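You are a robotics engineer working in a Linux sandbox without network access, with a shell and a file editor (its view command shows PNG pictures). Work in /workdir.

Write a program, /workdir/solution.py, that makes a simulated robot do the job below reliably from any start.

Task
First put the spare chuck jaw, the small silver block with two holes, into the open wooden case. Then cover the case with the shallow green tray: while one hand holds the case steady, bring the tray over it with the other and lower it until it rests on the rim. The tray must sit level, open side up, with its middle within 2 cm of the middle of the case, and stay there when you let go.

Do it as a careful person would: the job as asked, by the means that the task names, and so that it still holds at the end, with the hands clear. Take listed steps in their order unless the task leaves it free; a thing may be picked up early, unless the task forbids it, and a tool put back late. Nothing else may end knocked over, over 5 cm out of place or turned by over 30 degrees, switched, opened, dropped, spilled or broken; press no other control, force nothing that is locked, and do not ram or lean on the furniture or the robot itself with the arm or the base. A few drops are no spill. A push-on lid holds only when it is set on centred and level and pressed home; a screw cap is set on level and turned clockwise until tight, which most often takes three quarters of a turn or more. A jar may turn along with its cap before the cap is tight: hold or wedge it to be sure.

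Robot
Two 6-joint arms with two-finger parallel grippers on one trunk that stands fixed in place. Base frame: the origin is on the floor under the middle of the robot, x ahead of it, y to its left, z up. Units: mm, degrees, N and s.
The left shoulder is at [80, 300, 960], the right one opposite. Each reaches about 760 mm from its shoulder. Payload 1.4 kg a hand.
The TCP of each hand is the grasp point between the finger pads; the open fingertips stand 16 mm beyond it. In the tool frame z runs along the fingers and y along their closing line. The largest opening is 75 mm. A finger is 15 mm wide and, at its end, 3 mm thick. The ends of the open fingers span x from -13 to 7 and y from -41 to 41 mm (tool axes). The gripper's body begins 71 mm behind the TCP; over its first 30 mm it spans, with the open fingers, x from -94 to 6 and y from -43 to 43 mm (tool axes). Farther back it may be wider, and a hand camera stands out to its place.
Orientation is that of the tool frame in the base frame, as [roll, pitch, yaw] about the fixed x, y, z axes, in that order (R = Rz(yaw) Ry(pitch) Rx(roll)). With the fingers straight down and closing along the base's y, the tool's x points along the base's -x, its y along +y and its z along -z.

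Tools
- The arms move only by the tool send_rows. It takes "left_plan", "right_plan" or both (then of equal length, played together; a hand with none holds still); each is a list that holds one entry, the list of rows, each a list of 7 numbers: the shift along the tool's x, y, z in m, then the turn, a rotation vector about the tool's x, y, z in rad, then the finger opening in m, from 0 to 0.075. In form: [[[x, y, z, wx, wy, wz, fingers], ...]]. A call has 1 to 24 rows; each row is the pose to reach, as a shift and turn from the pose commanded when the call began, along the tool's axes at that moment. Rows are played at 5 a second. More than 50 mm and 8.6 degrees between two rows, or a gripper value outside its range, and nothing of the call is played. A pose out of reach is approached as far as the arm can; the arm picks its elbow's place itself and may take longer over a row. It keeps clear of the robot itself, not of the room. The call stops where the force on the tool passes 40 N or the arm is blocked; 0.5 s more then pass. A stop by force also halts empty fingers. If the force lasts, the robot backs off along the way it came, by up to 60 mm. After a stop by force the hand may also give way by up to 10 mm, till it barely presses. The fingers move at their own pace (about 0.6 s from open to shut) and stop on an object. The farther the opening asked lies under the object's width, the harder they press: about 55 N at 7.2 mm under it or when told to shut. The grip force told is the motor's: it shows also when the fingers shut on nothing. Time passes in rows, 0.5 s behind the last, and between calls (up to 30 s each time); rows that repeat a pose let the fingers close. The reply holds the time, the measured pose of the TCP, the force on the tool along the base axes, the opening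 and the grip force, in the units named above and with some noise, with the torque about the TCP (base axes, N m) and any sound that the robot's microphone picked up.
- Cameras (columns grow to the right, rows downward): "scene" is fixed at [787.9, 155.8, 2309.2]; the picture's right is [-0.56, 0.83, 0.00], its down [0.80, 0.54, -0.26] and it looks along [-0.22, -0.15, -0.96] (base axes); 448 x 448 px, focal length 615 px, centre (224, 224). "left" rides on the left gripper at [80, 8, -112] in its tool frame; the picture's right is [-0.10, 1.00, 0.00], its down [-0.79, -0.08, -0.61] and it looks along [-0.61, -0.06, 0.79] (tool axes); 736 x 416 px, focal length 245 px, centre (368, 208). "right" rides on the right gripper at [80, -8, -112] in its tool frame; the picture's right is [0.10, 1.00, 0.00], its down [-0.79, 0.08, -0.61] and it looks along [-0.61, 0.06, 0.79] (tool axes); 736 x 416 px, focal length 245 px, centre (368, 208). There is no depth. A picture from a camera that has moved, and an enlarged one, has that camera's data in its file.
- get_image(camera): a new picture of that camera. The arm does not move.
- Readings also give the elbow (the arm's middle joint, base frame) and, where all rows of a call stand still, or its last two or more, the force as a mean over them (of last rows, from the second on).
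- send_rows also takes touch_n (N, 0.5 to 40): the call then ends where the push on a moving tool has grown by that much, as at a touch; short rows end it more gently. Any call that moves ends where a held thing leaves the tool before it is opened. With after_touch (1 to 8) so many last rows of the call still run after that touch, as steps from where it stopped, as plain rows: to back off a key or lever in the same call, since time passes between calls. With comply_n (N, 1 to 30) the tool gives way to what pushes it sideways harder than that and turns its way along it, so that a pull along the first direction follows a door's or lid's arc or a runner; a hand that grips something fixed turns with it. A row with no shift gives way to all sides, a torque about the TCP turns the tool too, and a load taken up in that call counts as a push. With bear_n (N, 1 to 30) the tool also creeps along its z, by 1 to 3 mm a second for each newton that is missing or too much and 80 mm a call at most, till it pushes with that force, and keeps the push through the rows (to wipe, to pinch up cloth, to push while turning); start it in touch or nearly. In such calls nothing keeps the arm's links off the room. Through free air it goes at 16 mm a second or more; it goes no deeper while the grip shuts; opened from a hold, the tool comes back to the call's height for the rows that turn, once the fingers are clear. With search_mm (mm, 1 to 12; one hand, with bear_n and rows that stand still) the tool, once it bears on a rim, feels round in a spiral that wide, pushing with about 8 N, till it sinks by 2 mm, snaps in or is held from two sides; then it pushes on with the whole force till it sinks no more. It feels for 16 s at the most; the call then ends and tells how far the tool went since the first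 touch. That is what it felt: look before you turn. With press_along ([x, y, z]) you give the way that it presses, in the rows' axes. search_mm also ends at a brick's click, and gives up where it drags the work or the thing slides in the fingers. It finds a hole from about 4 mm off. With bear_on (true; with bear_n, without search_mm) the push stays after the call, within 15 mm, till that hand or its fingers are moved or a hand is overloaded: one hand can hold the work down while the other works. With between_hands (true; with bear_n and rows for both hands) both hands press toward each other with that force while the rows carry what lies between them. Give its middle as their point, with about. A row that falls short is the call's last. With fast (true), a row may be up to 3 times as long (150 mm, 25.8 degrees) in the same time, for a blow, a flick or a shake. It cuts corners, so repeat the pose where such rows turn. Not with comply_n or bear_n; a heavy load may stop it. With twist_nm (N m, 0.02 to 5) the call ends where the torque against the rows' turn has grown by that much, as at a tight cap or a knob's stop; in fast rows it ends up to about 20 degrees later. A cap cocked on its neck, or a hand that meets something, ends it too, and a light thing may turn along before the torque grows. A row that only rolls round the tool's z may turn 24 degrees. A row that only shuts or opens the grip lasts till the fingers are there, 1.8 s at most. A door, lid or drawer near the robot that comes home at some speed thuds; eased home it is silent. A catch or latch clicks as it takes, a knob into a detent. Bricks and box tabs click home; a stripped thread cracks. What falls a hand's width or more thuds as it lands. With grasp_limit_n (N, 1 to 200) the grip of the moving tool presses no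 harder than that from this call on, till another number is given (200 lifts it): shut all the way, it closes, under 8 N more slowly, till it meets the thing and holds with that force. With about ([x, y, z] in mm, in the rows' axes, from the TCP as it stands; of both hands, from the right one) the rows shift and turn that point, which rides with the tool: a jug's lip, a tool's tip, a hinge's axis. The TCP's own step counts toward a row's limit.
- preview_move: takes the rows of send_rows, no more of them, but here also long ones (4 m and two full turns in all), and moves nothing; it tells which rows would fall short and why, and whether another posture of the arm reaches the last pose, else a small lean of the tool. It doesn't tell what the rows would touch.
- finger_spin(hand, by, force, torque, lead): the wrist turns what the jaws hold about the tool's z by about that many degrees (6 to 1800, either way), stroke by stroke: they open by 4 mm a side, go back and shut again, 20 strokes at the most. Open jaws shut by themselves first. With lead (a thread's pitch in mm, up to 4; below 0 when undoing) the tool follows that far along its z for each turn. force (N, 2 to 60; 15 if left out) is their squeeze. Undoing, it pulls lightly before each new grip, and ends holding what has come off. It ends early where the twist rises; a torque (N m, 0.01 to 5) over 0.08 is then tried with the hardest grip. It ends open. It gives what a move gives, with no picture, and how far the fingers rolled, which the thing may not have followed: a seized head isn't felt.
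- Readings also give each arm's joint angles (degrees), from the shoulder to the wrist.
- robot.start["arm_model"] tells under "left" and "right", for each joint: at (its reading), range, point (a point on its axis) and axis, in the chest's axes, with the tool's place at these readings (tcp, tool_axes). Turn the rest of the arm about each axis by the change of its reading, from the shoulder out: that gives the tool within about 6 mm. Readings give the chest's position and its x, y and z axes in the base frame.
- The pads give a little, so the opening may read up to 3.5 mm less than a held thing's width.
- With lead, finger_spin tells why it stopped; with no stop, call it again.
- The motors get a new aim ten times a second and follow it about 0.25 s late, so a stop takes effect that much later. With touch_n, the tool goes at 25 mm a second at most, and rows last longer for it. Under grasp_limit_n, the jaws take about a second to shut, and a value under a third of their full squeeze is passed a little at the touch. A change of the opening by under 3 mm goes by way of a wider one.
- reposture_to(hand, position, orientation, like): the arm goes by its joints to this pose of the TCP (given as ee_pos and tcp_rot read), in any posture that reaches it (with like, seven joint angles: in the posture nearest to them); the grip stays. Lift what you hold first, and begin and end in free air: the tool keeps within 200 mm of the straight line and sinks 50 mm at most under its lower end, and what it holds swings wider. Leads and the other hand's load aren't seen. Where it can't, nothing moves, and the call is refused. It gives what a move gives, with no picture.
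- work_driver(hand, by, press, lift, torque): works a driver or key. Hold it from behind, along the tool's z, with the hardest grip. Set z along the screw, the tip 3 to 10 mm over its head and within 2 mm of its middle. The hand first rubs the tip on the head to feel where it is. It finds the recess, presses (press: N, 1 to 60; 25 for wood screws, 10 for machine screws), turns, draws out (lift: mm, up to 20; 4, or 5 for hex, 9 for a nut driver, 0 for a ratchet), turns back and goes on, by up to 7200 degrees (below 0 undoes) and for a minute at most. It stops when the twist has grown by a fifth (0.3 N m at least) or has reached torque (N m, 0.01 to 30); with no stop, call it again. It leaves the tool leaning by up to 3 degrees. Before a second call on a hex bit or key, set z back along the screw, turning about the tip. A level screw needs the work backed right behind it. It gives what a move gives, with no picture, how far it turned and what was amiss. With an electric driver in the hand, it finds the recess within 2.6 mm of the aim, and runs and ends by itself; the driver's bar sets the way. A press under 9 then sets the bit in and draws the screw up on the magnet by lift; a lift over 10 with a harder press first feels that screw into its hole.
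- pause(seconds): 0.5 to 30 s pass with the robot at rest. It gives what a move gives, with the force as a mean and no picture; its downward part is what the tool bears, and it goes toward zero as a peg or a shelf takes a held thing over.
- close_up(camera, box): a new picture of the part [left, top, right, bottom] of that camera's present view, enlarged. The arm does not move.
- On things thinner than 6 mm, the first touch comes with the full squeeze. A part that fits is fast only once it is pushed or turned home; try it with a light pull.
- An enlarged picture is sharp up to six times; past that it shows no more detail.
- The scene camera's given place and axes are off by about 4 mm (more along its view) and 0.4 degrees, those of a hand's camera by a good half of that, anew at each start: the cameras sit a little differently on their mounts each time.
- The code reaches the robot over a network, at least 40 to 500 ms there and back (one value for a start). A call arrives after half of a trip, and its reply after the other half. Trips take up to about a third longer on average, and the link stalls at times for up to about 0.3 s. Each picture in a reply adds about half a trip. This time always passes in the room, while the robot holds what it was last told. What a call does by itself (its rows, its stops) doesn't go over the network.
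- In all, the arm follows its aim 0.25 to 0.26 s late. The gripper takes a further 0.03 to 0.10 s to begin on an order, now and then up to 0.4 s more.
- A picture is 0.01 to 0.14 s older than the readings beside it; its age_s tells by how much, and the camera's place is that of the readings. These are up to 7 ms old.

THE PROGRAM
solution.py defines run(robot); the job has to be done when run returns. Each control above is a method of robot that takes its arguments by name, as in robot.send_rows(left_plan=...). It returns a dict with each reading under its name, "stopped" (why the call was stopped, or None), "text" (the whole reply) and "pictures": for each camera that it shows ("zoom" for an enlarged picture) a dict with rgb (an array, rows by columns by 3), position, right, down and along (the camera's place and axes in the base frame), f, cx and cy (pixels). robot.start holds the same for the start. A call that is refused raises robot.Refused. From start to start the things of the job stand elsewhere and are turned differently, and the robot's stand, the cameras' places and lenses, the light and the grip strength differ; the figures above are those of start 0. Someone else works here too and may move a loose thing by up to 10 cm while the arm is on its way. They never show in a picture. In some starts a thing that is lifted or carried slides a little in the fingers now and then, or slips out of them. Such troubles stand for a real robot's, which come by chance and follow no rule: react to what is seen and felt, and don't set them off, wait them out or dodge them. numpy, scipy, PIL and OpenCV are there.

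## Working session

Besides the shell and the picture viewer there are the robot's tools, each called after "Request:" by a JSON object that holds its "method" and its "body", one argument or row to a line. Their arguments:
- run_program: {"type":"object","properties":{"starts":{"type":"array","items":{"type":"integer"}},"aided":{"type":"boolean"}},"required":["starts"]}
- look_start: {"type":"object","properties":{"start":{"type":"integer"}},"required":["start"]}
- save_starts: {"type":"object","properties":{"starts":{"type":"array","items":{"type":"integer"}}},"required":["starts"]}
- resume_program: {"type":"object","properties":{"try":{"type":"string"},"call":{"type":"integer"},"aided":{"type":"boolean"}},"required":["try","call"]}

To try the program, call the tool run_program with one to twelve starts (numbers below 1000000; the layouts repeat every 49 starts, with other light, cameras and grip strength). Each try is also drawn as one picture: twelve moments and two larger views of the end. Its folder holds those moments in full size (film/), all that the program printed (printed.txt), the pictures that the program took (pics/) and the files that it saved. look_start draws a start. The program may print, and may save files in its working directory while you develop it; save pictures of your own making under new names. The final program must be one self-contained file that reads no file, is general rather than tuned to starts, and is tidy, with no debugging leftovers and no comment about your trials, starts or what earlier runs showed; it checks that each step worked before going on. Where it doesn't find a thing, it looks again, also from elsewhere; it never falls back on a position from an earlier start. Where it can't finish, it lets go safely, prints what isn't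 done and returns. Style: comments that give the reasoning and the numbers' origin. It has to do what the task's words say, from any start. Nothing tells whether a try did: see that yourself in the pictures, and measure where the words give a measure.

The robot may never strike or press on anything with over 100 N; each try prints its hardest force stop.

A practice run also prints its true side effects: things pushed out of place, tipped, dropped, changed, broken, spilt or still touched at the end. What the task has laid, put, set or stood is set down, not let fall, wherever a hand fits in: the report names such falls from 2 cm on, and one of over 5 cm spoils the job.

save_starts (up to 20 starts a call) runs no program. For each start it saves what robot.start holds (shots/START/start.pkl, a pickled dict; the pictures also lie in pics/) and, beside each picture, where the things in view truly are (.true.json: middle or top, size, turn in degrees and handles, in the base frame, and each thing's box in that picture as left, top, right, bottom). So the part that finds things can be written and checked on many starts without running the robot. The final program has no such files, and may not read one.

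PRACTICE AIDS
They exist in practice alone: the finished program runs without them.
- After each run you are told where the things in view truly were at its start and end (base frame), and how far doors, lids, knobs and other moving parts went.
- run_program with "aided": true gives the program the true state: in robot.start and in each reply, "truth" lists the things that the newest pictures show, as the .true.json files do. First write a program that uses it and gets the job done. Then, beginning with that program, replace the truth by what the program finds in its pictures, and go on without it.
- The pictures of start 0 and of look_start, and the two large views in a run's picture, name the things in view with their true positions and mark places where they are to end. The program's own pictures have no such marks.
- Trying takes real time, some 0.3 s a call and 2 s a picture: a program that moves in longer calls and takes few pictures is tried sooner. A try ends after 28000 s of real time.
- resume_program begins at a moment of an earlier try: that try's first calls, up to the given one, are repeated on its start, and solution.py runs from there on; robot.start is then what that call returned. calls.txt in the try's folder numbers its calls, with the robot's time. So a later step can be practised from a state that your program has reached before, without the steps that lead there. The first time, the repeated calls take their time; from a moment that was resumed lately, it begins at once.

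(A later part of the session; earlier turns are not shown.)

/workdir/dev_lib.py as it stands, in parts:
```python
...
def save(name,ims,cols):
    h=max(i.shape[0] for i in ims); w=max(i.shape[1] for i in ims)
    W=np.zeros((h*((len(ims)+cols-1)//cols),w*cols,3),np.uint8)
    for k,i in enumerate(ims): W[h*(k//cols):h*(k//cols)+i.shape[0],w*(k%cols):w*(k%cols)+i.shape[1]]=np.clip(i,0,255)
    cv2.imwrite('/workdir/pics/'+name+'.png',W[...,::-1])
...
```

View /workdir/pics/sheet.png

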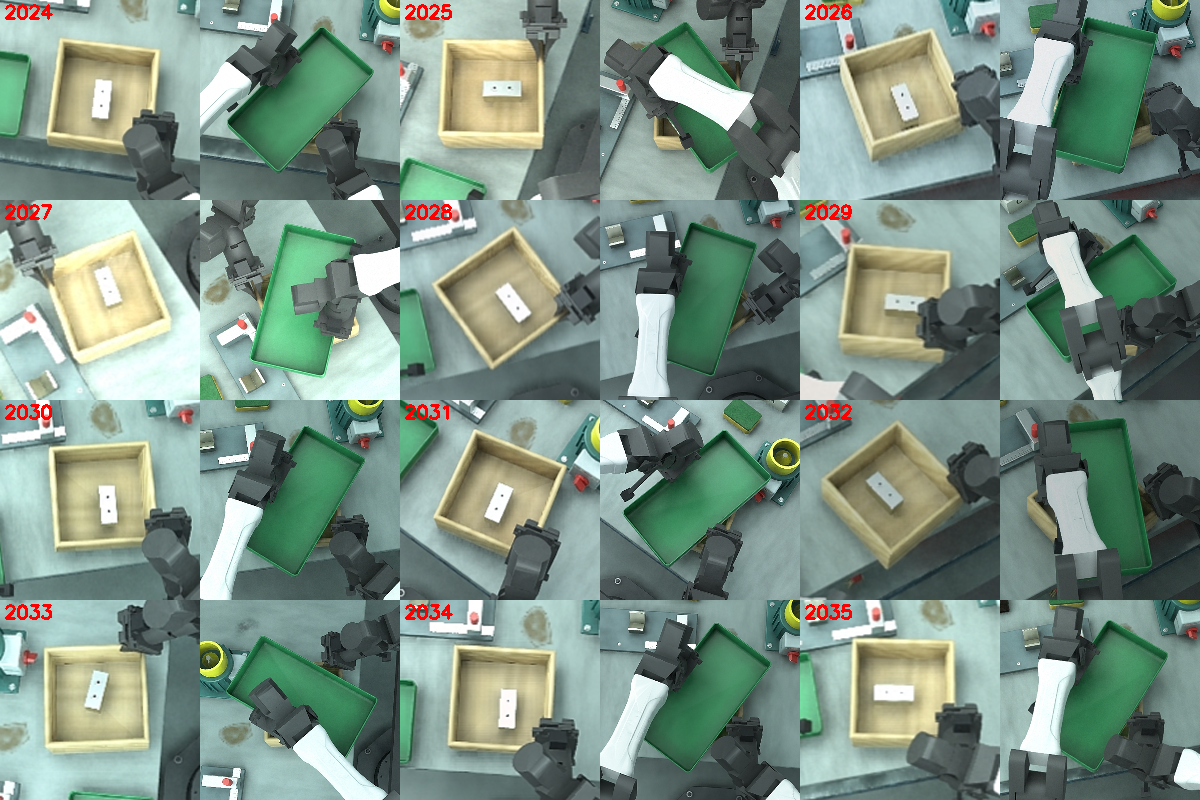

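Request:
{"method": "run_program", "body": {
  "starts": [2036,2037,2038,2039,2040,2041,2042,2043,2044,2045,2046,2047]
}}

```text
start 2036: the program ran to its end; ended at 284 s after 143 calls; force stops 0; side effects: none; picture: runs/044_start2036/film.png
truly, at the start (base frame, mm): soft chuck jaw middle [449.0, -209.0, 820.0], turned 163.0 degrees; small wooden case middle [459.0, 10.0, 849.0], turned -61.0 degrees; finished parts tray middle [422.0, 342.0, 822.0], turned -90.0 degrees; deburrer switch middle [598.0, -140.0, 842.0], turned to -40.0 degrees (shut -40.0, open 40.0); gauge slide middle [638.0, 155.0, 845.0], slid to 0.0 (shut 0.0, open 56.0); deburring cone middle [690.0, -140.0, 918.0], turned to 0.0 degrees (shut 0.0, open 360.0); parts scale tare button middle [614.0, 605.0, 819.0], slid to -0.0 (shut 0.0, open 2.0); chip brush middle [795.0, 430.0, 808.0], turned -92.0 degrees
truly, at the end (base frame, mm): small wooden case middle [459.0, 10.0, 849.0], turned -61.0 degrees; finished parts tray middle [461.0, 11.0, 920.0], turned 177.0 degrees; feed dial middle [202.0, -653.0, 1065.0], turned to 60.0 degrees (shut -60.0, open 60.0); home key middle [255.0, -659.0, 1073.0], slid to -0.0 (shut 0.0, open 3.0); chip conveyor key middle [278.0, -659.0, 1073.0], slid to -0.0 (shut 0.0, open 3.0); mode switch middle [147.0, -654.0, 1065.0], turned to 40.0 degrees (shut -40.0, open 40.0); panel key on its tie wire middle [260.0, -668.0, 1119.0], turned to 0.0 degrees (shut 0.0, open 6.0); counter zero key middle [254.0, -677.0, 1166.0], slid to -0.0 (shut 0.0, open 3.0); spindle jog key middle [222.0, -677.0, 1166.0], slid to -0.0 (shut 0.0, open 3.0); reset key middle [190.0, -677.0, 1166.0], slid to -0.0 (shut 0.0, open 3.0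)
truly, parts that move: deburrer switch turns from -40 (shut) to 40 (open) degrees: -40 at the start, -40 to -40 on the way, -40 at the end; gauge slide slides from 0 (shut) to 56 (open) mm: 0 at the start, 0 to 0 on the way, 0 at the end; deburring cone turns from 0 (shut) to 360 (open) degrees: 0 at the start, 0 to 0 on the way, 0 at the end; parts scale tare button slides from 0 (shut) to 2 (open) mm: -0 at the start, -0 to -0 on the way, -0 at the end; chip conveyor key slides from 0 (shut) to 3 (open) mm: -0 at the start, -0 to -0 on the way, -0 at the end; lamp key slides from 0 (shut) to 3 (open) mm: -0 at the start, -0 to -0 on the way, -0 at the end; mode switch turns from -40 (shut) to 40 (open) degrees: 40 at the start, 40 to 40 on the way, 40 at the end; coolant key slides from 0 (shut) to 3 (open) mm: -0 at the start, -0 to -0 on the way, -0 at the end
Setback: the tray has been moved.
Done: the jaw is in the case and the tray rests on the rim, 1 mm from the middle.

start 2037: the program ran to its end; ended at 367 s after 196 calls; force stops 0; side effects: none; picture: runs/044_start2037/film.png
truly, at the start (base frame, mm): soft chuck jaw middle [481.0, -91.0, 820.0], turned -130.0 degrees; small wooden case middle [431.0, 190.0, 849.0], turned 86.0 degrees; finished parts tray middle [438.0, 543.0, 822.0], turned -90.0 degrees; deburrer switch middle [548.0, -190.0, 842.0], turned to -40.0 degrees (shut -40.0, open 40.0); deburring cone middle [640.0, -190.0, 918.0], turned to 0.0 degrees (shut 0.0, open 360.0); gauge slide middle [588.0, 105.0, 845.0], slid to 0.0 (shut 0.0, open 56.0); parts scale tare button middle [564.0, 555.0, 819.0], slid to -0.0 (shut 0.0, open 2.0); sponge middle [730.0, 188.0, 816.0]; chip brush middle [745.0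, 380.0, 808.0], turned -92.0 degrees; parts scale middle [650.0, 610.0, 809.0], turned -90.0 degrees
truly, at the end (base frame, mm): small wooden case middle [431.0, 191.0, 849.0], turned 87.0 degrees; finished parts tray middle [429.0, 193.0, 920.0], turned 146.0 degrees; door key middle [296.0, -709.0, 1073.0], slid to -0.0 (shut 0.0, open 3.0); chuck key middle [319.0, -709.0, 1073.0], slid to -0.0 (shut 0.0, open 3.0); drives on key middle [358.0, -711.0, 1065.0], slid to -0.0 (shut 0.0, open 3.0); way oil key middle [374.0, -730.0, 1176.0], slid to -0.0 (shut 0.0, open 3.0); deburrer switch middle [548.0, -190.0, 842.0], turned to -40.0 degrees (shut -40.0, open 40.0); deburring cone middle [640.0, -190.0, 918.0], turned to 0.0 degrees (shut 0.0, open 360.0)
truly, parts that move: deburrer switch turns from -40 (shut) to 40 (open) degrees: -40 at the start, -40 to -40 on the way, -40 at the end; deburring cone turns from 0 (shut) to 360 (open) degrees: 0 at the start, 0 to 0 on the way, 0 at the end; gauge slide slides from 0 (shut) to 56 (open) mm: 0 at the start, 0 to 0 on the way, 0 at the end; parts scale tare button slides from 0 (shut) to 2 (open) mm: -0 at the start, -0 to -0 on the way, -0 at the end; press ram slides from 0 (shut) to 40 (open) mm: -0 at the start, -0 to -0 on the way, -0 at the end; door key slides from 0 (shut) to 3 (open) mm: -0 at the start, -0 to -0 on the way, -0 at the end; coolant key slides from 0 (shut) to 3 (open) mm: -0 at the start, -0 to -0 on the way, -0 at the end; chuck key slides from 0 (shut) to 3 (open) mm: -0 at the start, -0 to -0 on the way, -0 at the end
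Setback: the left hand does not see the jaw where it was.
Setback: the left hand does not see its load.
Done: the jaw is in the case and the tray rests on the rim, 4 mm from the middle.

start 2038: the program ran to its end; ended at 224 s after 127 calls; force stops 0; side effects: none; picture: runs/044_start2038/film.png
truly, at the start (base frame, mm): soft chuck jaw middle [477.0, -84.0, 820.0], turned -172.0 degrees; small wooden case middle [468.0, 111.0, 849.0], turned 13.0 degrees; finished parts tray middle [406.0, 425.0, 822.0], turned -90.0 degrees; deburrer switch middle [598.0, -190.0, 842.0], turned to -40.0 degrees (shut -40.0, open 40.0); gauge slide middle [638.0, 105.0, 845.0], slid to 0.0 (shut 0.0, open 56.0); deburring cone middle [690.0, -190.0, 918.0], turned to 0.0 degrees (shut 0.0, open 360.0); parts scale tare button middle [614.0, 555.0, 819.0], slid to -0.0 (shut 0.0, open 2.0); sponge middle [780.0, 166.0, 816.0]; chip brush middle [795.0, 380.0, 808.0], turned -92.0 degrees; parts scale middle [700.0, 610.0, 809.0], turned -90.0 degrees
truly, at the end (base frame, mm): small wooden case middle [468.0, 111.0, 849.0], turned 13.0 degrees; finished parts tray middle [470.0, 110.0, 920.0], turned 130.0 degrees; lamp key middle [301.0, -709.0, 1073.0], slid to -0.0 (shut 0.0, open 3.0); coolant key middle [323.0, -709.0, 1073.0], slid to -0.0 (shut 0.0, open 3.0); door key middle [346.0, -709.0, 1073.0], slid to -0.0 (shut 0.0, open 3.0); chuck key middle [369.0, -709.0, 1073.0], slid to -0.0 (shut 0.0, open 3.0); drives on key middle [408.0, -711.0, 1065.0], slid to -0.0 (shut 0.0, open 3.0); way oil key middle [424.0, -730.0, 1176.0], slid to -0.0 (shut 0.0, open 3.0); deburrer switch middle [598.0, -190.0, 842.0], turned to -40.0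 degrees (shut -40.0, open 40.0)
truly, parts that move: deburrer switch turns from -40 (shut) to 40 (open) degrees: -40 at the start, -40 to -40 on the way, -40 at the end; gauge slide slides from 0 (shut) to 56 (open) mm: 0 at the start, 0 to 0 on the way, 0 at the end; deburring cone turns from 0 (shut) to 360 (open) degrees: 0 at the start, 0 to 0 on the way, 0 at the end; parts scale tare button slides from 0 (shut) to 2 (open) mm: -0 at the start, -0 to -0 on the way, -0 at the end; mode switch turns from -40 (shut) to 40 (open) degrees: 40 at the start, 40 to 40 on the way, 40 at the end; cycle start key slides from 0 (shut) to 3 (open) mm: -0 at the start, -0 to -0 on the way, -0 at the end; press lever turns from 0 (shut) to 70 (open) degrees: -0 at the start, -0 to -0 on the way, -0 at the end; drives on key slides from 0 (shut) to 3 (open) mm: -0 at the start, -0 to -0 on the way, -0 at the end
Setback: the left hand does not see the jaw where it was.
Done: the jaw is in the case and the tray rests on the rim, 1 mm from the middle.

start 2039: the program ran to its end; ended at 261 s after 158 calls; force stops 0; side effects: none; picture: runs/044_start2039/film.png
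truly, at the start (base frame, mm): soft chuck jaw middle [612.0, -32.0, 820.0], turned -108.0 degrees; small wooden case middle [443.0, 145.0, 849.0], turned -107.0 degrees; finished parts tray middle [434.0, 465.0, 822.0], turned -90.0 degrees; deburrer switch middle [598.0, -140.0, 842.0], turned to -40.0 degrees (shut -40.0, open 40.0); deburring cone middle [690.0, -140.0, 918.0], turned to 0.0 degrees (shut 0.0, open 360.0); gauge slide middle [638.0, 155.0, 845.0], slid to 0.0 (shut 0.0, open 56.0); parts scale tare button middle [614.0, 605.0, 819.0], slid to -0.0 (shut 0.0, open 2.0)
truly, at the end (base frame, mm): small wooden case middle [443.0, 145.0, 849.0], turned -107.0 degrees; finished parts tray middle [444.0, 148.0, 920.0], turned 132.0 degrees; lamp key middle [301.0, -659.0, 1073.0], slid to -0.0 (shut 0.0, open 3.0); chip conveyor key middle [278.0, -659.0, 1073.0], slid to -0.0 (shut 0.0, open 3.0); coolant key middle [323.0, -659.0, 1073.0], slid to -0.0 (shut 0.0, open 3.0); home key middle [255.0, -659.0, 1073.0], slid to -0.0 (shut 0.0, open 3.0); door key middle [346.0, -659.0, 1073.0], slid to -0.0 (shut 0.0, open 3.0); chuck key middle [369.0, -659.0, 1073.0], slid to -0.0 (shut 0.0, open 3.0); panel key on its tie wire middle [260.0, -668.0, 1119.0], turned to 0.0 degrees (shut 0.0, open 6.0); drives on key middle [408.0, -661.0, 1065.0], slid to -0.0 (shut 0.0, open 3.0); way oil key middle [424.0, -680.0, 1176.0], slid to -0.0 (shut 0.0, open 3.0); deburrer switch middle [598.0, -140.0, 842.0], turned to -40.0 degrees (shut -40.0, open 40.0)
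truly, parts that move: deburrer switch turns from -40 (shut) to 40 (open) degrees: -40 at the start, -40 to -40 on the way, -40 at the end; deburring cone turns from 0 (shut) to 360 (open) degrees: 0 at the start, 0 to 0 on the way, 0 at the end; gauge slide slides from 0 (shut) to 56 (open) mm: 0 at the start, 0 to 0 on the way, 0 at the end; parts scale tare button slides from 0 (shut) to 2 (open) mm: -0 at the start, -0 to -0 on the way, -0 at the end; door key slides from 0 (shut) to 3 (open) mm: -0 at the start, -0 to -0 on the way, -0 at the end; feed dial turns from -60 (shut) to 60 (open) degrees: 60 at the start, 60 to 60 on the way, 60 at the end; chuck key slides from 0 (shut) to 3 (open) mm: -0 at the start, -0 to -0 on the way, -0 at the end; panel key on its tie wire turns from 0 (shut) to 6 (open) degrees: 0 at the start, 0 to 0 on the way, 0 at the end
Done: the jaw is in the case and the tray rests on the rim, 4 mm from the middle.

start 2040: the program ran to its end; ended at 539 s after 270 calls; force stops 0; side effects: none; picture: runs/044_start2040/film.png
truly, at the start (base frame, mm): soft chuck jaw middle [460.0, -272.0, 820.0], turned 8.0 degrees; small wooden case middle [562.0, -95.0, 849.0], turned -68.0 degrees; finished parts tray middle [582.0, 254.0, 822.0], turned -90.0 degrees; deburrer switch middle [698.0, -190.0, 842.0], turned to -40.0 degrees (shut -40.0, open 40.0); gauge slide middle [738.0, 105.0, 845.0], slid to 0.0 (shut 0.0, open 56.0); deburring cone middle [790.0, -190.0, 918.0], turned to 0.0 degrees (shut 0.0, open 360.0); parts scale tare button middle [714.0, 555.0, 819.0], slid to -0.0 (shut 0.0, open 2.0)
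truly, at the end (base frame, mm): soft chuck jaw middle [559.0, -84.0, 826.0], turned -155.0 degrees; small wooden case middle [576.0, -77.0, 849.0], turned -65.0 degrees; finished parts tray middle [583.0, -82.0, 920.0], turned -25.0 degrees; feed dial middle [302.0, -703.0, 1065.0], turned to 60.0 degrees (shut -60.0, open 60.0); home key middle [355.0, -709.0, 1073.0], slid to -0.0 (shut 0.0, open 3.0); chip conveyor key middle [378.0, -709.0, 1073.0], slid to -0.0 (shut 0.0, open 3.0); lamp key middle [401.0, -709.0, 1073.0], slid to -0.0 (shut 0.0, open 3.0); coolant key middle [423.0, -709.0, 1073.0], slid to -0.0 (shut 0.0, open 3.0); panel key on its tie wire middle [360.0, -718.0, 1119.0], turned to 0.0 degrees (shut 0.0, open 6.0); door key middle [446.0, -709.0, 1073.0], slid to -0.0 (shut 0.0, open 3.0); chuck key middle [469.0, -709.0, 1073.0], slid to -0.0 (shut 0.0, open 3.0); drives on key middle [508.0, -711.0, 1065.0], slid to -0.0 (shut 0.0, open 3.0); way oil key middle [524.0, -730.0, 1176.0], slid to -0.0 (shut 0.0, open 3.0)
truly, parts that move: deburrer switch turns from -40 (shut) to 40 (open) degrees: -40 at the start, -40 to -40 on the way, -40 at the end; gauge slide slides from 0 (shut) to 56 (open) mm: 0 at the start, 0 to 0 on the way, 0 at the end; deburring cone turns from 0 (shut) to 360 (open) degrees: 0 at the start, 0 to 0 on the way, 0 at the end; parts scale tare button slides from 0 (shut) to 2 (open) mm: -0 at the start, -0 to -0 on the way, -0 at the end; feed dial turns from -60 (shut) to 60 (open) degrees: 60 at the start, 60 to 60 on the way, 60 at the end; home key slides from 0 (shut) to 3 (open) mm: -0 at the start, -0 to -0 on the way, -0 at the end; chip conveyor key slides from 0 (shut) to 3 (open) mm: -0 at the start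, -0 to -0 on the way, -0 at the end; lamp key slides from 0 (shut) to 3 (open) mm: -0 at the start, -0 to -0 on the way, -0 at the end
Setback: the jaw has slipped out of the right hand.
Setback: the jaw has slipped out of the right hand.
Setback: the jaw has slipped out of the right hand.
Done: the jaw is in the case and the tray rests on the rim, 6 mm from the middle.

start 2041: the program ran to its end; ended at 223 s after 144 calls; force stops 0; side effects: none; picture: runs/044_start2041/film.png
truly, at the start (base frame, mm): soft chuck jaw middle [414.0, -247.0, 820.0], turned -99.0 degrees; small wooden case middle [462.0, 21.0, 849.0], turned 54.0 degrees; finished parts tray middle [413.0, 372.0, 822.0], turned -90.0 degrees; deburrer switch middle [598.0, -140.0, 842.0], turned to -40.0 degrees (shut -40.0, open 40.0); gauge slide middle [638.0, 155.0, 845.0], slid to 0.0 (shut 0.0, open 56.0); deburring cone middle [690.0, -140.0, 918.0], turned to 0.0 degrees (shut 0.0, open 360.0); parts scale tare button middle [614.0, 605.0, 819.0], slid to -0.0 (shut 0.0, open 2.0); chip brush middle [795.0, 430.0, 808.0], turned -92.0 degrees
truly, at the end (base frame, mm): small wooden case middle [462.0, 21.0, 849.0], turned 54.0 degrees; finished parts tray middle [462.0, 20.0, 920.0], turned -158.0 degrees; chip conveyor key middle [278.0, -659.0, 1073.0], slid to -0.0 (shut 0.0, open 3.0); lamp key middle [301.0, -659.0, 1073.0], slid to -0.0 (shut 0.0, open 3.0); coolant key middle [323.0, -659.0, 1073.0], slid to -0.0 (shut 0.0, open 3.0); door key middle [346.0, -659.0, 1073.0], slid to -0.0 (shut 0.0, open 3.0); chuck key middle [369.0, -659.0, 1073.0], slid to -0.0 (shut 0.0, open 3.0); drives on key middle [408.0, -661.0, 1065.0], slid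 to -0.0 (shut 0.0, open 3.0); way oil key middle [424.0, -680.0, 1176.0], slid to -0.0 (shut 0.0, open 3.0); deburrer switch middle [598.0, -140.0, 842.0], turned to -40.0 degrees (shut -40.0, open 40.0)
truly, parts that move: deburrer switch turns from -40 (shut) to 40 (open) degrees: -40 at the start, -40 to -40 on the way, -40 at the end; gauge slide slides from 0 (shut) to 56 (open) mm: 0 at the start, 0 to 0 on the way, 0 at the end; deburring cone turns from 0 (shut) to 360 (open) degrees: 0 at the start, 0 to 0 on the way, 0 at the end; parts scale tare button slides from 0 (shut) to 2 (open) mm: -0 at the start, -0 to -0 on the way, -0 at the end; chip conveyor key slides from 0 (shut) to 3 (open) mm: -0 at the start, -0 to -0 on the way, -0 at the end; lamp key slides from 0 (shut) to 3 (open) mm: -0 at the start, -0 to -0 on the way, -0 at the end; coolant key slides from 0 (shut) to 3 (open) mm: -0 at the start, -0 to -0 on the way, -0 at the end; door key slides from 0 (shut) to 3 (open) mm: -0 at the start, -0 to -0 on the way, -0 at the end
Setback: the tray has been moved.
Done: the jaw is in the case and the tray rests on the rim, 1 mm from the middle.

start 2042: the program ran to its end; ended at 308 s after 173 calls; force stops 0; side effects: none; picture: runs/044_start2042/film.png
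truly, at the start (base frame, mm): soft chuck jaw middle [410.0, -66.0, 820.0], turned -48.0 degrees; small wooden case middle [446.0, 152.0, 849.0], turned 99.0 degrees; finished parts tray middle [469.0, 470.0, 822.0], turned -90.0 degrees; deburrer switch middle [598.0, -240.0, 842.0], turned to -40.0 degrees (shut -40.0, open 40.0); deburring cone middle [690.0, -240.0, 918.0], turned to 0.0 degrees (shut 0.0, open 360.0); parts scale tare button middle [614.0, 505.0, 819.0], slid to -0.0 (shut 0.0, open 2.0); gauge slide middle [638.0, 55.0, 845.0], slid to 0.0 (shut 0.0, open 56.0); parts scale middle [700.0, 560.0, 809.0], turned -90.0 degrees; chip brush middle [795.0, 330.0, 808.0], turned -92.0 degrees; sponge middle [780.0, 130.0, 816.0]
truly, at the end (base frame, mm): small wooden case middle [446.0, 153.0, 849.0], turned 99.0 degrees; finished parts tray middle [448.0, 153.0, 920.0], turned 156.0 degrees; lamp key middle [301.0, -759.0, 1073.0], slid to -0.0 (shut 0.0, open 3.0); coolant key middle [323.0, -759.0, 1073.0], slid to -0.0 (shut 0.0, open 3.0); door key middle [346.0, -759.0, 1073.0], slid to -0.0 (shut 0.0, open 3.0); chuck key middle [369.0, -759.0, 1073.0], slid to -0.0 (shut 0.0, open 3.0); deburrer switch middle [598.0, -240.0, 842.0], turned to -40.0 degrees (shut -40.0, open 40.0); drives on key middle [408.0, -761.0, 1065.0], slid to -0.0 (shut 0.0, open 3.0); way oil key middle [424.0, -780.0, 1176.0], slid to -0.0 (shut 0.0, open 3.0)
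truly, parts that move: deburrer switch turns from -40 (shut) to 40 (open) degrees: -40 at the start, -40 to -40 on the way, -40 at the end; deburring cone turns from 0 (shut) to 360 (open) degrees: 0 at the start, 0 to 0 on the way, 0 at the end; parts scale tare button slides from 0 (shut) to 2 (open) mm: -0 at the start, -0 to -0 on the way, -0 at the end; gauge slide slides from 0 (shut) to 56 (open) mm: 0 at the start, 0 to 0 on the way, 0 at the end; lamp key slides from 0 (shut) to 3 (open) mm: -0 at the start, -0 to -0 on the way, -0 at the end; chip conveyor key slides from 0 (shut) to 3 (open) mm: -0 at the start, -0 to -0 on the way, -0 at the end; coolant key slides from 0 (shut) to 3 (open) mm: -0 at the start, -0 to -0 on the way, -0 at the end; home key slides from 0 (shut) to 3 (open) mm: -0 at the start, -0 to -0 on the way, -0 at the end
Setback: the jaw has slipped out of the left hand.
Setback: the jaw has slipped out of the left hand.
Done: the jaw is in the case and the tray rests on the rim, 1 mm from the middle.

start 2043: the program ran to its end; ended at 241 s after 127 calls; force stops 0; side effects: none; picture: runs/044_start2043/film.png
truly, at the start (base frame, mm): soft chuck jaw middle [624.0, -67.0, 820.0], turned 84.0 degrees; small wooden case middle [485.0, 108.0, 849.0], turned 171.0 degrees; finished parts tray middle [424.0, 484.0, 822.0], turned -90.0 degrees; deburrer switch middle [648.0, -190.0, 842.0], turned to -40.0 degrees (shut -40.0, open 40.0); gauge slide middle [688.0, 105.0, 845.0], slid to 0.0 (shut 0.0, open 56.0); deburring cone middle [740.0, -190.0, 918.0], turned to 0.0 degrees (shut 0.0, open 360.0); parts scale tare button middle [664.0, 555.0, 819.0], slid to -0.0 (shut 0.0, open 2.0)
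truly, at the end (base frame, mm): soft chuck jaw middle [471.0, 102.0, 830.0], turned 67.0 degrees; small wooden case middle [486.0, 109.0, 849.0], turned 171.0 degrees; finished parts tray middle [487.0, 107.0, 920.0], turned 135.0 degrees; deburrer switch middle [648.0, -190.0, 842.0], turned to -40.0 degrees (shut -40.0, open 40.0)
truly, parts that move: deburrer switch turns from -40 (shut) to 40 (open) degrees: -40 at the start, -40 to -40 on the way, -40 at the end; gauge slide slides from 0 (shut) to 56 (open) mm: 0 at the start, 0 to 0 on the way, 0 at the end; deburring cone turns from 0 (shut) to 360 (open) degrees: 0 at the start, 0 to 0 on the way, 0 at the end; parts scale tare button slides from 0 (shut) to 2 (open) mm: -0 at the start, -0 to -0 on the way, -0 at the end; press ram slides from 0 (shut) to 40 (open) mm: -0 at the start, -0 to -0 on the way, -0 at the end
Setback: the right hand does not see the jaw where it was.
Done: the jaw is in the case and the tray rests on the rim, 1 mm from the middle.

start 2044: the program ran to its end; ended at 202 s after 114 calls; force stops 0; side effects: none; picture: runs/044_start2044/film.png
truly, at the start (base frame, mm): soft chuck jaw middle [520.0, -221.0, 820.0], turned 154.0 degrees; small wooden case middle [446.0, 77.0, 849.0], turned 90.0 degrees; finished parts tray middle [497.0, 383.0, 822.0], turned -90.0 degrees; deburrer switch middle [598.0, -140.0, 842.0], turned to -40.0 degrees (shut -40.0, open 40.0); gauge slide middle [638.0, 155.0, 845.0], slid to 0.0 (shut 0.0, open 56.0); deburring cone middle [690.0, -140.0, 918.0], turned to 0.0 degrees (shut 0.0, open 360.0); parts scale tare button middle [614.0, 605.0, 819.0], slid to -0.0 (shut 0.0, open 2.0); chip brush middle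 [795.0, 430.0, 808.0], turned -92.0 degrees; sponge middle [780.0, 130.0, 816.0]
truly, at the end (base frame, mm): small wooden case middle [446.0, 77.0, 849.0], turned 90.0 degrees; finished parts tray middle [448.0, 77.0, 920.0], turned 146.0 degrees; lamp key middle [301.0, -659.0, 1073.0], slid to -0.0 (shut 0.0, open 3.0); chip conveyor key middle [278.0, -659.0, 1073.0], slid to -0.0 (shut 0.0, open 3.0); coolant key middle [323.0, -659.0, 1073.0], slid to -0.0 (shut 0.0, open 3.0); door key middle [346.0, -659.0, 1073.0], slid to -0.0 (shut 0.0, open 3.0); chuck key middle [369.0, -659.0, 1073.0], slid to -0.0 (shut 0.0, open 3.0); drives on key middle [408.0, -661.0, 1065.0], slid to -0.0 (shut 0.0, open 3.0); way oil key middle [424.0, -680.0, 1176.0], slid to -0.0 (shut 0.0, open 3.0); deburrer switch middle [598.0, -140.0, 842.0], turned to -40.0 degrees (shut -40.0, open 40.0)
truly, parts that move: deburrer switch turns from -40 (shut) to 40 (open) degrees: -40 at the start, -40 to -40 on the way, -40 at the end; gauge slide slides from 0 (shut) to 56 (open) mm: 0 at the start, 0 to 0 on the way, 0 at the end; deburring cone turns from 0 (shut) to 360 (open) degrees: 0 at the start, 0 to 0 on the way, 0 at the end; parts scale tare button slides from 0 (shut) to 2 (open) mm: -0 at the start, -0 to -0 on the way, -0 at the end; coolant key slides from 0 (shut) to 3 (open) mm: -0 at the start, -0 to -0 on the way, -0 at the end; door key slides from 0 (shut) to 3 (open) mm: -0 at the start, -0 to -0 on the way, -0 at the end; feed dial turns from -60 (shut) to 60 (open) degrees: 60 at the start, 60 to 60 on the way, 60 at the end; chuck key slides from 0 (shut) to 3 (open) mm: -0 at the start, -0 to -0 on the way, -0 at the end
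Done: the jaw is in the case and the tray rests on the rim, 2 mm from the middle.

start 2045: the program ran to its end; ended at 180 s after 116 calls; force stops 0; side effects: none; picture: runs/044_start2045/film.png
truly, at the start (base frame, mm): soft chuck jaw middle [428.0, 11.0, 820.0], turned 13.0 degrees; small wooden case middle [540.0, 152.0, 849.0], turned -180.0 degrees; finished parts tray middle [537.0, 531.0, 822.0], turned -90.0 degrees; deburrer switch middle [648.0, -190.0, 842.0], turned to -40.0 degrees (shut -40.0, open 40.0); gauge slide middle [688.0, 105.0, 845.0], slid to 0.0 (shut 0.0, open 56.0); deburring cone middle [740.0, -190.0, 918.0], turned to 0.0 degrees (shut 0.0, open 360.0); parts scale tare button middle [664.0, 555.0, 819.0], slid to -0.0 (shut 0.0, open 2.0); sponge middle [830.0, 192.0, 816.0]
truly, at the end (base frame, mm): soft chuck jaw middle [556.0, 147.0, 830.0], turned 0.0 degrees; small wooden case middle [540.0, 152.0, 849.0], turned -180.0 degrees; finished parts tray middle [542.0, 151.0, 920.0], turned 150.0 degrees; deburrer switch middle [648.0, -190.0, 842.0], turned to -40.0 degrees (shut -40.0, open 40.0)
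truly, parts that move: deburrer switch turns from -40 (shut) to 40 (open) degrees: -40 at the start, -40 to -40 on the way, -40 at the end; gauge slide slides from 0 (shut) to 56 (open) mm: 0 at the start, 0 to 0 on the way, 0 at the end; deburring cone turns from 0 (shut) to 360 (open) degrees: 0 at the start, 0 to 0 on the way, 0 at the end; parts scale tare button slides from 0 (shut) to 2 (open) mm: -0 at the start, -0 to -0 on the way, -0 at the end; press ram slides from 0 (shut) to 40 (open) mm: -0 at the start, -0 to -0 on the way, -0 at the end; press lever turns from 0 (shut) to 70 (open) degrees: -0 at the start, -0 to -0 on the way, -0 at the end
Done: the jaw is in the case and the tray rests on the rim, 3 mm from the middle.

start 2046: the program ran to its end; ended at 191 s after 115 calls; force stops 0; side effects: none; picture: runs/044_start2046/film.png
truly, at the start (base frame, mm): soft chuck jaw middle [619.0, -302.0, 820.0], turned -22.0 degrees; small wooden case middle [492.0, -36.0, 849.0], turned -3.0 degrees; finished parts tray middle [493.0, 296.0, 822.0], turned -90.0 degrees; deburrer switch middle [648.0, -240.0, 842.0], turned to -40.0 degrees (shut -40.0, open 40.0); parts scale tare button middle [664.0, 505.0, 819.0], slid to -0.0 (shut 0.0, open 2.0); deburring cone middle [740.0, -240.0, 918.0], turned to 0.0 degrees (shut 0.0, open 360.0); gauge slide middle [688.0, 55.0, 845.0], slid to 0.0 (shut 0.0, open 56.0); parts scale middle [750.0, 560.0, 809.0], turned -90.0 degrees
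truly, at the end (base frame, mm): soft chuck jaw middle [494.0, -35.0, 830.0], turned -3.0 degrees; small wooden case middle [492.0, -35.0, 849.0], turned -3.0 degrees; finished parts tray middle [492.0, -34.0, 920.0], turned 150.0 degrees; deburrer switch middle [648.0, -240.0, 842.0], turned to -40.0 degrees (shut -40.0, open 40.0)
truly, parts that move: deburrer switch turns from -40 (shut) to 40 (open) degrees: -40 at the start, -40 to -40 on the way, -40 at the end; parts scale tare button slides from 0 (shut) to 2 (open) mm: -0 at the start, -0 to -0 on the way, -0 at the end; deburring cone turns from 0 (shut) to 360 (open) degrees: 0 at the start, 0 to 0 on the way, 0 at the end; gauge slide slides from 0 (shut) to 56 (open) mm: 0 at the start, 0 to 0 on the way, 0 at the end
Done: the jaw is in the case and the tray rests on the rim, 1 mm from the middle.

start 2047: the program ran to its end; ended at 279 s after 146 calls; force stops 0; side effects: none; picture: runs/044_start2047/film.png
truly, at the start (base frame, mm): soft chuck jaw middle [460.0, -83.0, 820.0], turned 91.0 degrees; small wooden case middle [402.0, 166.0, 849.0], turned 80.0 degrees; finished parts tray middle [384.0, 532.0, 822.0], turned -90.0 degrees; deburrer switch middle [598.0, -140.0, 842.0], turned to -40.0 degrees (shut -40.0, open 40.0); deburring cone middle [690.0, -140.0, 918.0], turned to 0.0 degrees (shut 0.0, open 360.0); gauge slide middle [638.0, 155.0, 845.0], slid to 0.0 (shut 0.0, open 56.0); parts scale middle [700.0, 660.0, 809.0], turned -90.0 degrees; chip brush middle [795.0, 430.0, 808.0], turned -92.0 degrees; sponge middle [780.0, 242.0, 816.0]
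truly, at the end (base frame, mm): small wooden case middle [402.0, 166.0, 849.0], turned 80.0 degrees; finished parts tray middle [406.0, 160.0, 920.0], turned -134.0 degrees; lamp key middle [301.0, -659.0, 1073.0], slid to -0.0 (shut 0.0, open 3.0); coolant key middle [323.0, -659.0, 1073.0], slid to -0.0 (shut 0.0, open 3.0); door key middle [346.0, -659.0, 1073.0], slid to -0.0 (shut 0.0, open 3.0); chuck key middle [369.0, -659.0, 1073.0], slid to -0.0 (shut 0.0, open 3.0); drives on key middle [408.0, -661.0, 1065.0], slid to -0.0 (shut 0.0, open 3.0); way oil key middle [424.0, -680.0, 1176.0], slid to -0.0 (shut 0.0, open 3.0); deburrer switch middle [598.0, -140.0, 842.0], turned to -40.0 degrees (shut -40.0, open 40.0)
truly, parts that move: deburrer switch turns from -40 (shut) to 40 (open) degrees: -40 at the start, -40 to -40 on the way, -40 at the end; deburring cone turns from 0 (shut) to 360 (open) degrees: 0 at the start, 0 to 0 on the way, 0 at the end; gauge slide slides from 0 (shut) to 56 (open) mm: 0 at the start, 0 to 0 on the way, 0 at the end; mode switch turns from -40 (shut) to 40 (open) degrees: 40 at the start, 40 to 40 on the way, 40 at the end; spindle jog key slides from 0 (shut) to 3 (open) mm: -0 at the start, -0 to -0 on the way, -0 at the end; reset key slides from 0 (shut) to 3 (open) mm: -0 at the start, -0 to -0 on the way, -0 at the end; cycle stop key slides from 0 (shut) to 3 (open) mm: -0 at the start, -0 to -0 on the way, -0 at the end; cycle start key slides from 0 (shut) to 3 (open) mm: -0 at the start, -0 to -0 on the way, -0 at the end
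Setback: the left hand does not see the jaw where it was.
Setback: the right hand does not see the jaw where it was.
Done: the jaw is in the case and the tray rests on the rim, 6 mm from the middle.
```

```bash
cd /workdir && python3 dev_sheet2.py $(ls runs | grep ^044) && ls runs/044_start2040 && cat runs/044_start2040/printed.txt
```

```text
calls.txt
film
film.png
pics
printed.txt
solution.py
Setback: the jaw has slipped out of the right hand.
Setback: the jaw has slipped out of the right hand.
Setback: the jaw has slipped out of the right hand.
Done: the jaw is in the case and the tray rests on the rim, 6 mm from the middle.
```

View /workdir/runs/044_start2040/film.png

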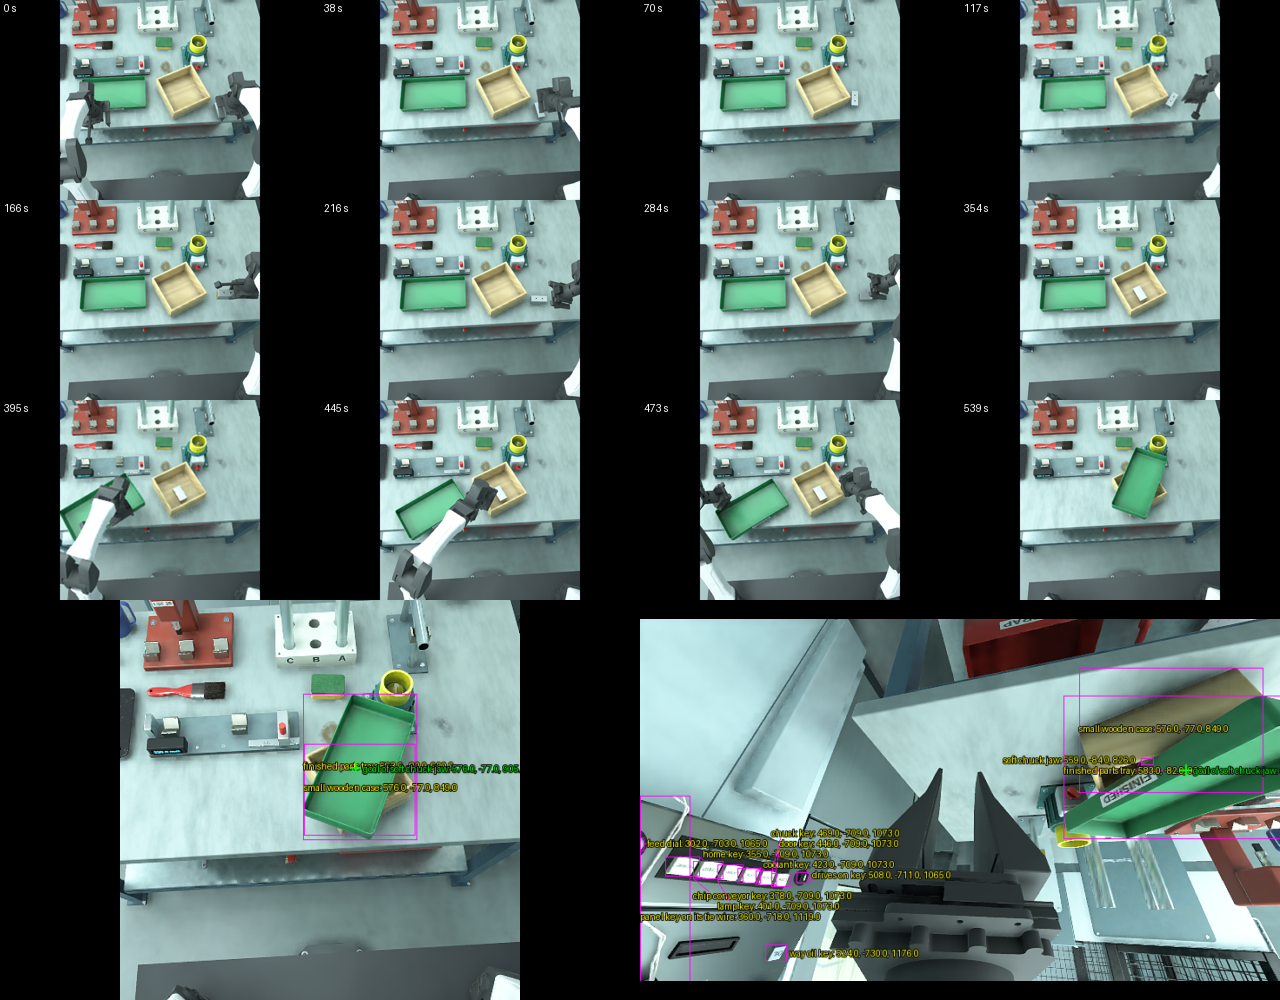

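View /workdir/pics/sheet.png

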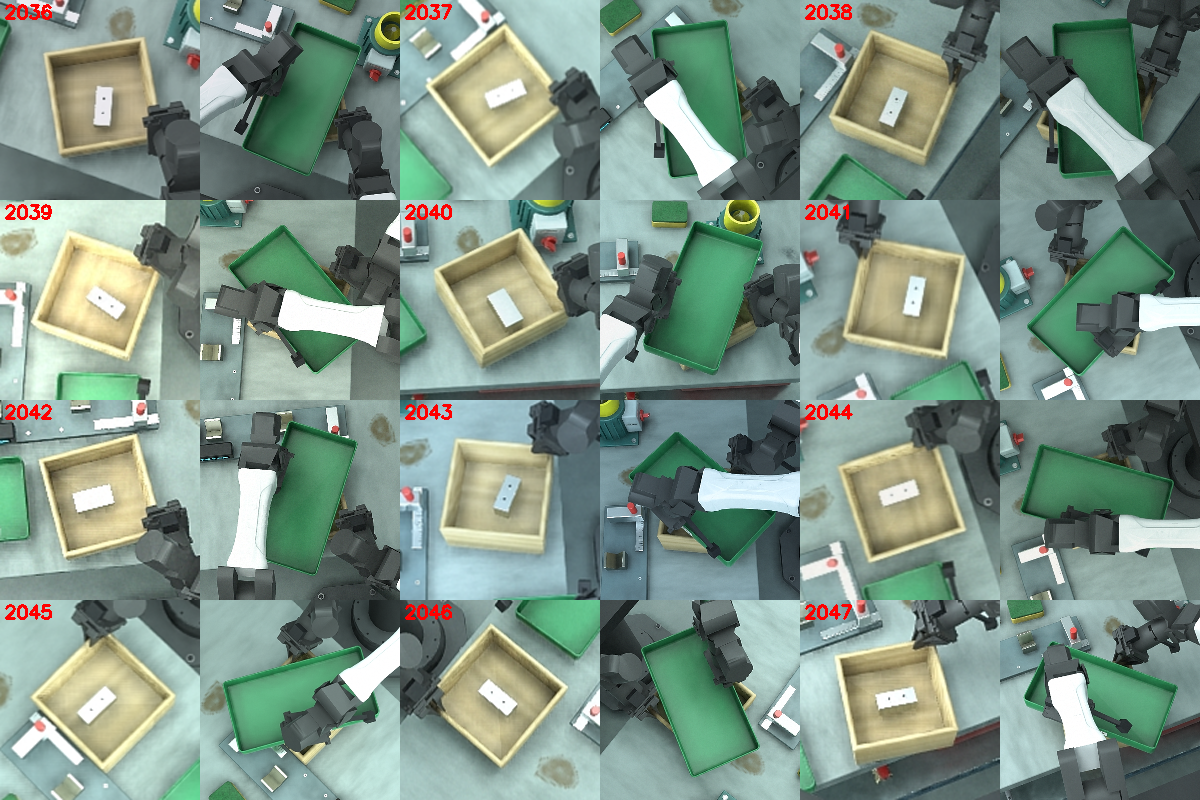

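```bash
cd /workdir && cut -c1-220 runs/044_start2040/calls.txt | head -120; ls runs/044_start2040/pics | head -80; ls runs/044_start2040/film
```

```text
1 2.1 s send_rows
2 5.2 s send_rows
3 7.4 s send_rows
4 10.4 s send_rows
5 10.8 s get_image
6 13.9 s close_up
7 19.8 s close_up
8 28.6 s send_rows
9 29.0 s get_image
10 29.8 s get_image
11 37.1 s send_rows
12 37.5 s get_image
13 39.9 s send_rows
14 40.2 s get_image
15 41.0 s get_image
16 43.1 s send_rows
17 44.9 s send_rows
18 46.6 s send_rows
19 48.4 s send_rows
20 50.1 s send_rows
21 52.0 s send_rows
22 53.8 s send_rows
23 54.2 s get_image
24 58.2 s send_rows
25 59.5 s send_rows
26 61.2 s send_rows
27 63.0 s send_rows
28 64.5 s send_rows
29 66.0 s send_rows
30 69.3 s send_rows
31 69.7 s get_image
32 72.6 s close_up
33 77.7 s close_up
34 88.2 s send_rows
35 88.6 s get_image
36 91.1 s send_rows
37 91.5 s get_image
38 92.3 s get_image
39 94.4 s send_rows
40 96.3 s send_rows
41 98.0 s send_rows
42 99.8 s send_rows
43 101.5 s send_rows
44 103.1 s send_rows
45 105.1 s send_rows
46 107.0 s send_rows
47 107.3 s get_image
48 110.8 s send_rows
49 112.1 s send_rows
50 113.8 s send_rows
51 115.5 s send_rows
52 117.1 s send_rows
53 118.6 s send_rows
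54 121.5 s send_rows
55 121.9 s get_image
56 124.7 s close_up
57 129.4 s close_up
58 139.8 s send_rows
59 140.2 s get_image
60 142.7 s send_rows
61 143.1 s get_image
62 143.8 s get_image
63 146.3 s send_rows
64 148.0 s send_rows
65 149.7 s send_rows
66 151.5 s send_rows
67 153.0 s send_rows
68 155.0 s send_rows
69 156.8 s send_rows
70 157.2 s get_image
71 160.7 s send_rows
72 161.1 s get_image
73 165.4 s send_rows
74 165.8 s get_image
75 168.5 s send_rows
76 170.3 s send_rows
77 172.1 s send_rows
78 173.9 s send_rows
79 175.7 s send_rows
80 177.4 s send_rows
81 179.2 s send_rows
82 180.5 s send_rows
83 181.8 s send_rows
84 183.6 s send_rows
85 185.3 s send_rows
86 187.1 s send_rows
87 188.6 s send_rows
88 190.1 s send_rows
89 192.5 s send_rows
90 196.3 s send_rows
91 196.7 s get_image
92 200.0 s close_up
93 203.8 s close_up
94 215.3 s send_rows
95 215.7 s get_image
96 218.2 s send_rows
97 218.6 s get_image
98 219.3 s get_image
99 221.8 s send_rows
100 223.6 s send_rows
101 225.3 s send_rows
102 227.0 s send_rows
103 228.6 s send_rows
104 229.9 s send_rows
105 231.8 s send_rows
106 233.6 s send_rows
107 234.0 s get_image
108 237.6 s send_rows
109 238.9 s send_rows
110 240.6 s send_rows
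111 242.3 s send_rows
112 243.7 s send_rows
113 248.7 s send_rows
114 249.1 s get_image
115 252.0 s close_up
116 259.5 s close_up
117 260.3 s close_up
118 263.7 s close_up
119 264.5 s close_up
120 269.2 s close_up
000_left.json
000_left.png
000_right.json
000_right.png
000_scene.json
000_scene.png
007_scene.json
007_scene.png
008_zoom.json
008_zoom.png
009_zoom.json
009_zoom.png
013_scene.json
013_scene.png
014_right.json
014_right.png
017_scene.json
017_scene.png
019_scene.json
019_scene.png
020_right.json
020_right.png
030_right.json
030_right.png
040_scene.json
040_scene.png
041_zoom.json
041_zoom.png
042_zoom.json
042_zoom.png
046_scene.json
046_scene.png
048_scene.json
048_scene.png
049_right.json
049_right.png
060_right.json
060_right.png
070_scene.json
070_scene.png
071_zoom.json
071_zoom.png
072_zoom.json
072_zoom.png
076_scene.json
076_scene.png
078_scene.json
078_scene.png
079_right.json
079_right.png
088_right.json
088_right.png
091_right.json
091_right.png
093_scene.json
093_scene.png
113_scene.json
113_scene.png
114_zoom.json
114_zoom.png
115_zoom.json
115_zoom.png
118_scene.json
118_scene.png
120_scene.json
120_scene.png
121_right.json
121_right.png
131_right.json
131_right.png
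139_scene.json
139_scene.png
140_zoom.json
140_zoom.png
141_zoom.json
141_zoom.png
142_zoom.json
142_zoom.png
143_zoom.json
143_zoom.png
00_0s.png
01_38s.png
02_70s.png
03_117s.png
04_166s.png
05_216s.png
06_284s.png
07_354s.png
08_395s.png
09_445s.png
10_473s.png
11_539s.png
```

```bash
cd /workdir && python3 - <<'E'
from PIL import Image, ImageDraw
d='runs/044_start2040/pics/'
names=['009_zoom','040_scene','042_zoom','046_scene','048_scene','049_right','060_right','070_scene','072_zoom']
W=420
im=Image.new('RGB',(W*3,W*3))
for i,n in enumerate(names):
    a=Image.open(d+n+'.png').convert('RGB')
    if 'scene' in n:
        a=a.crop((180,100,448,368))
    a.thumbnail((W,W)) if max(a.size)>W else None
    if max(a.size)<W:
        s=W/max(a.size); a=a.resize((int(a.size[0]*s),int(a.size[1]*s)),Image.LANCZOS)
    ImageDraw.Draw(a).text((4,4),n,fill=(255,0,0))
    im.paste(a,((i%3)*W,(i//3)*W))
im.save('pics/s2040.png')
E
```

```text
(no output)
```

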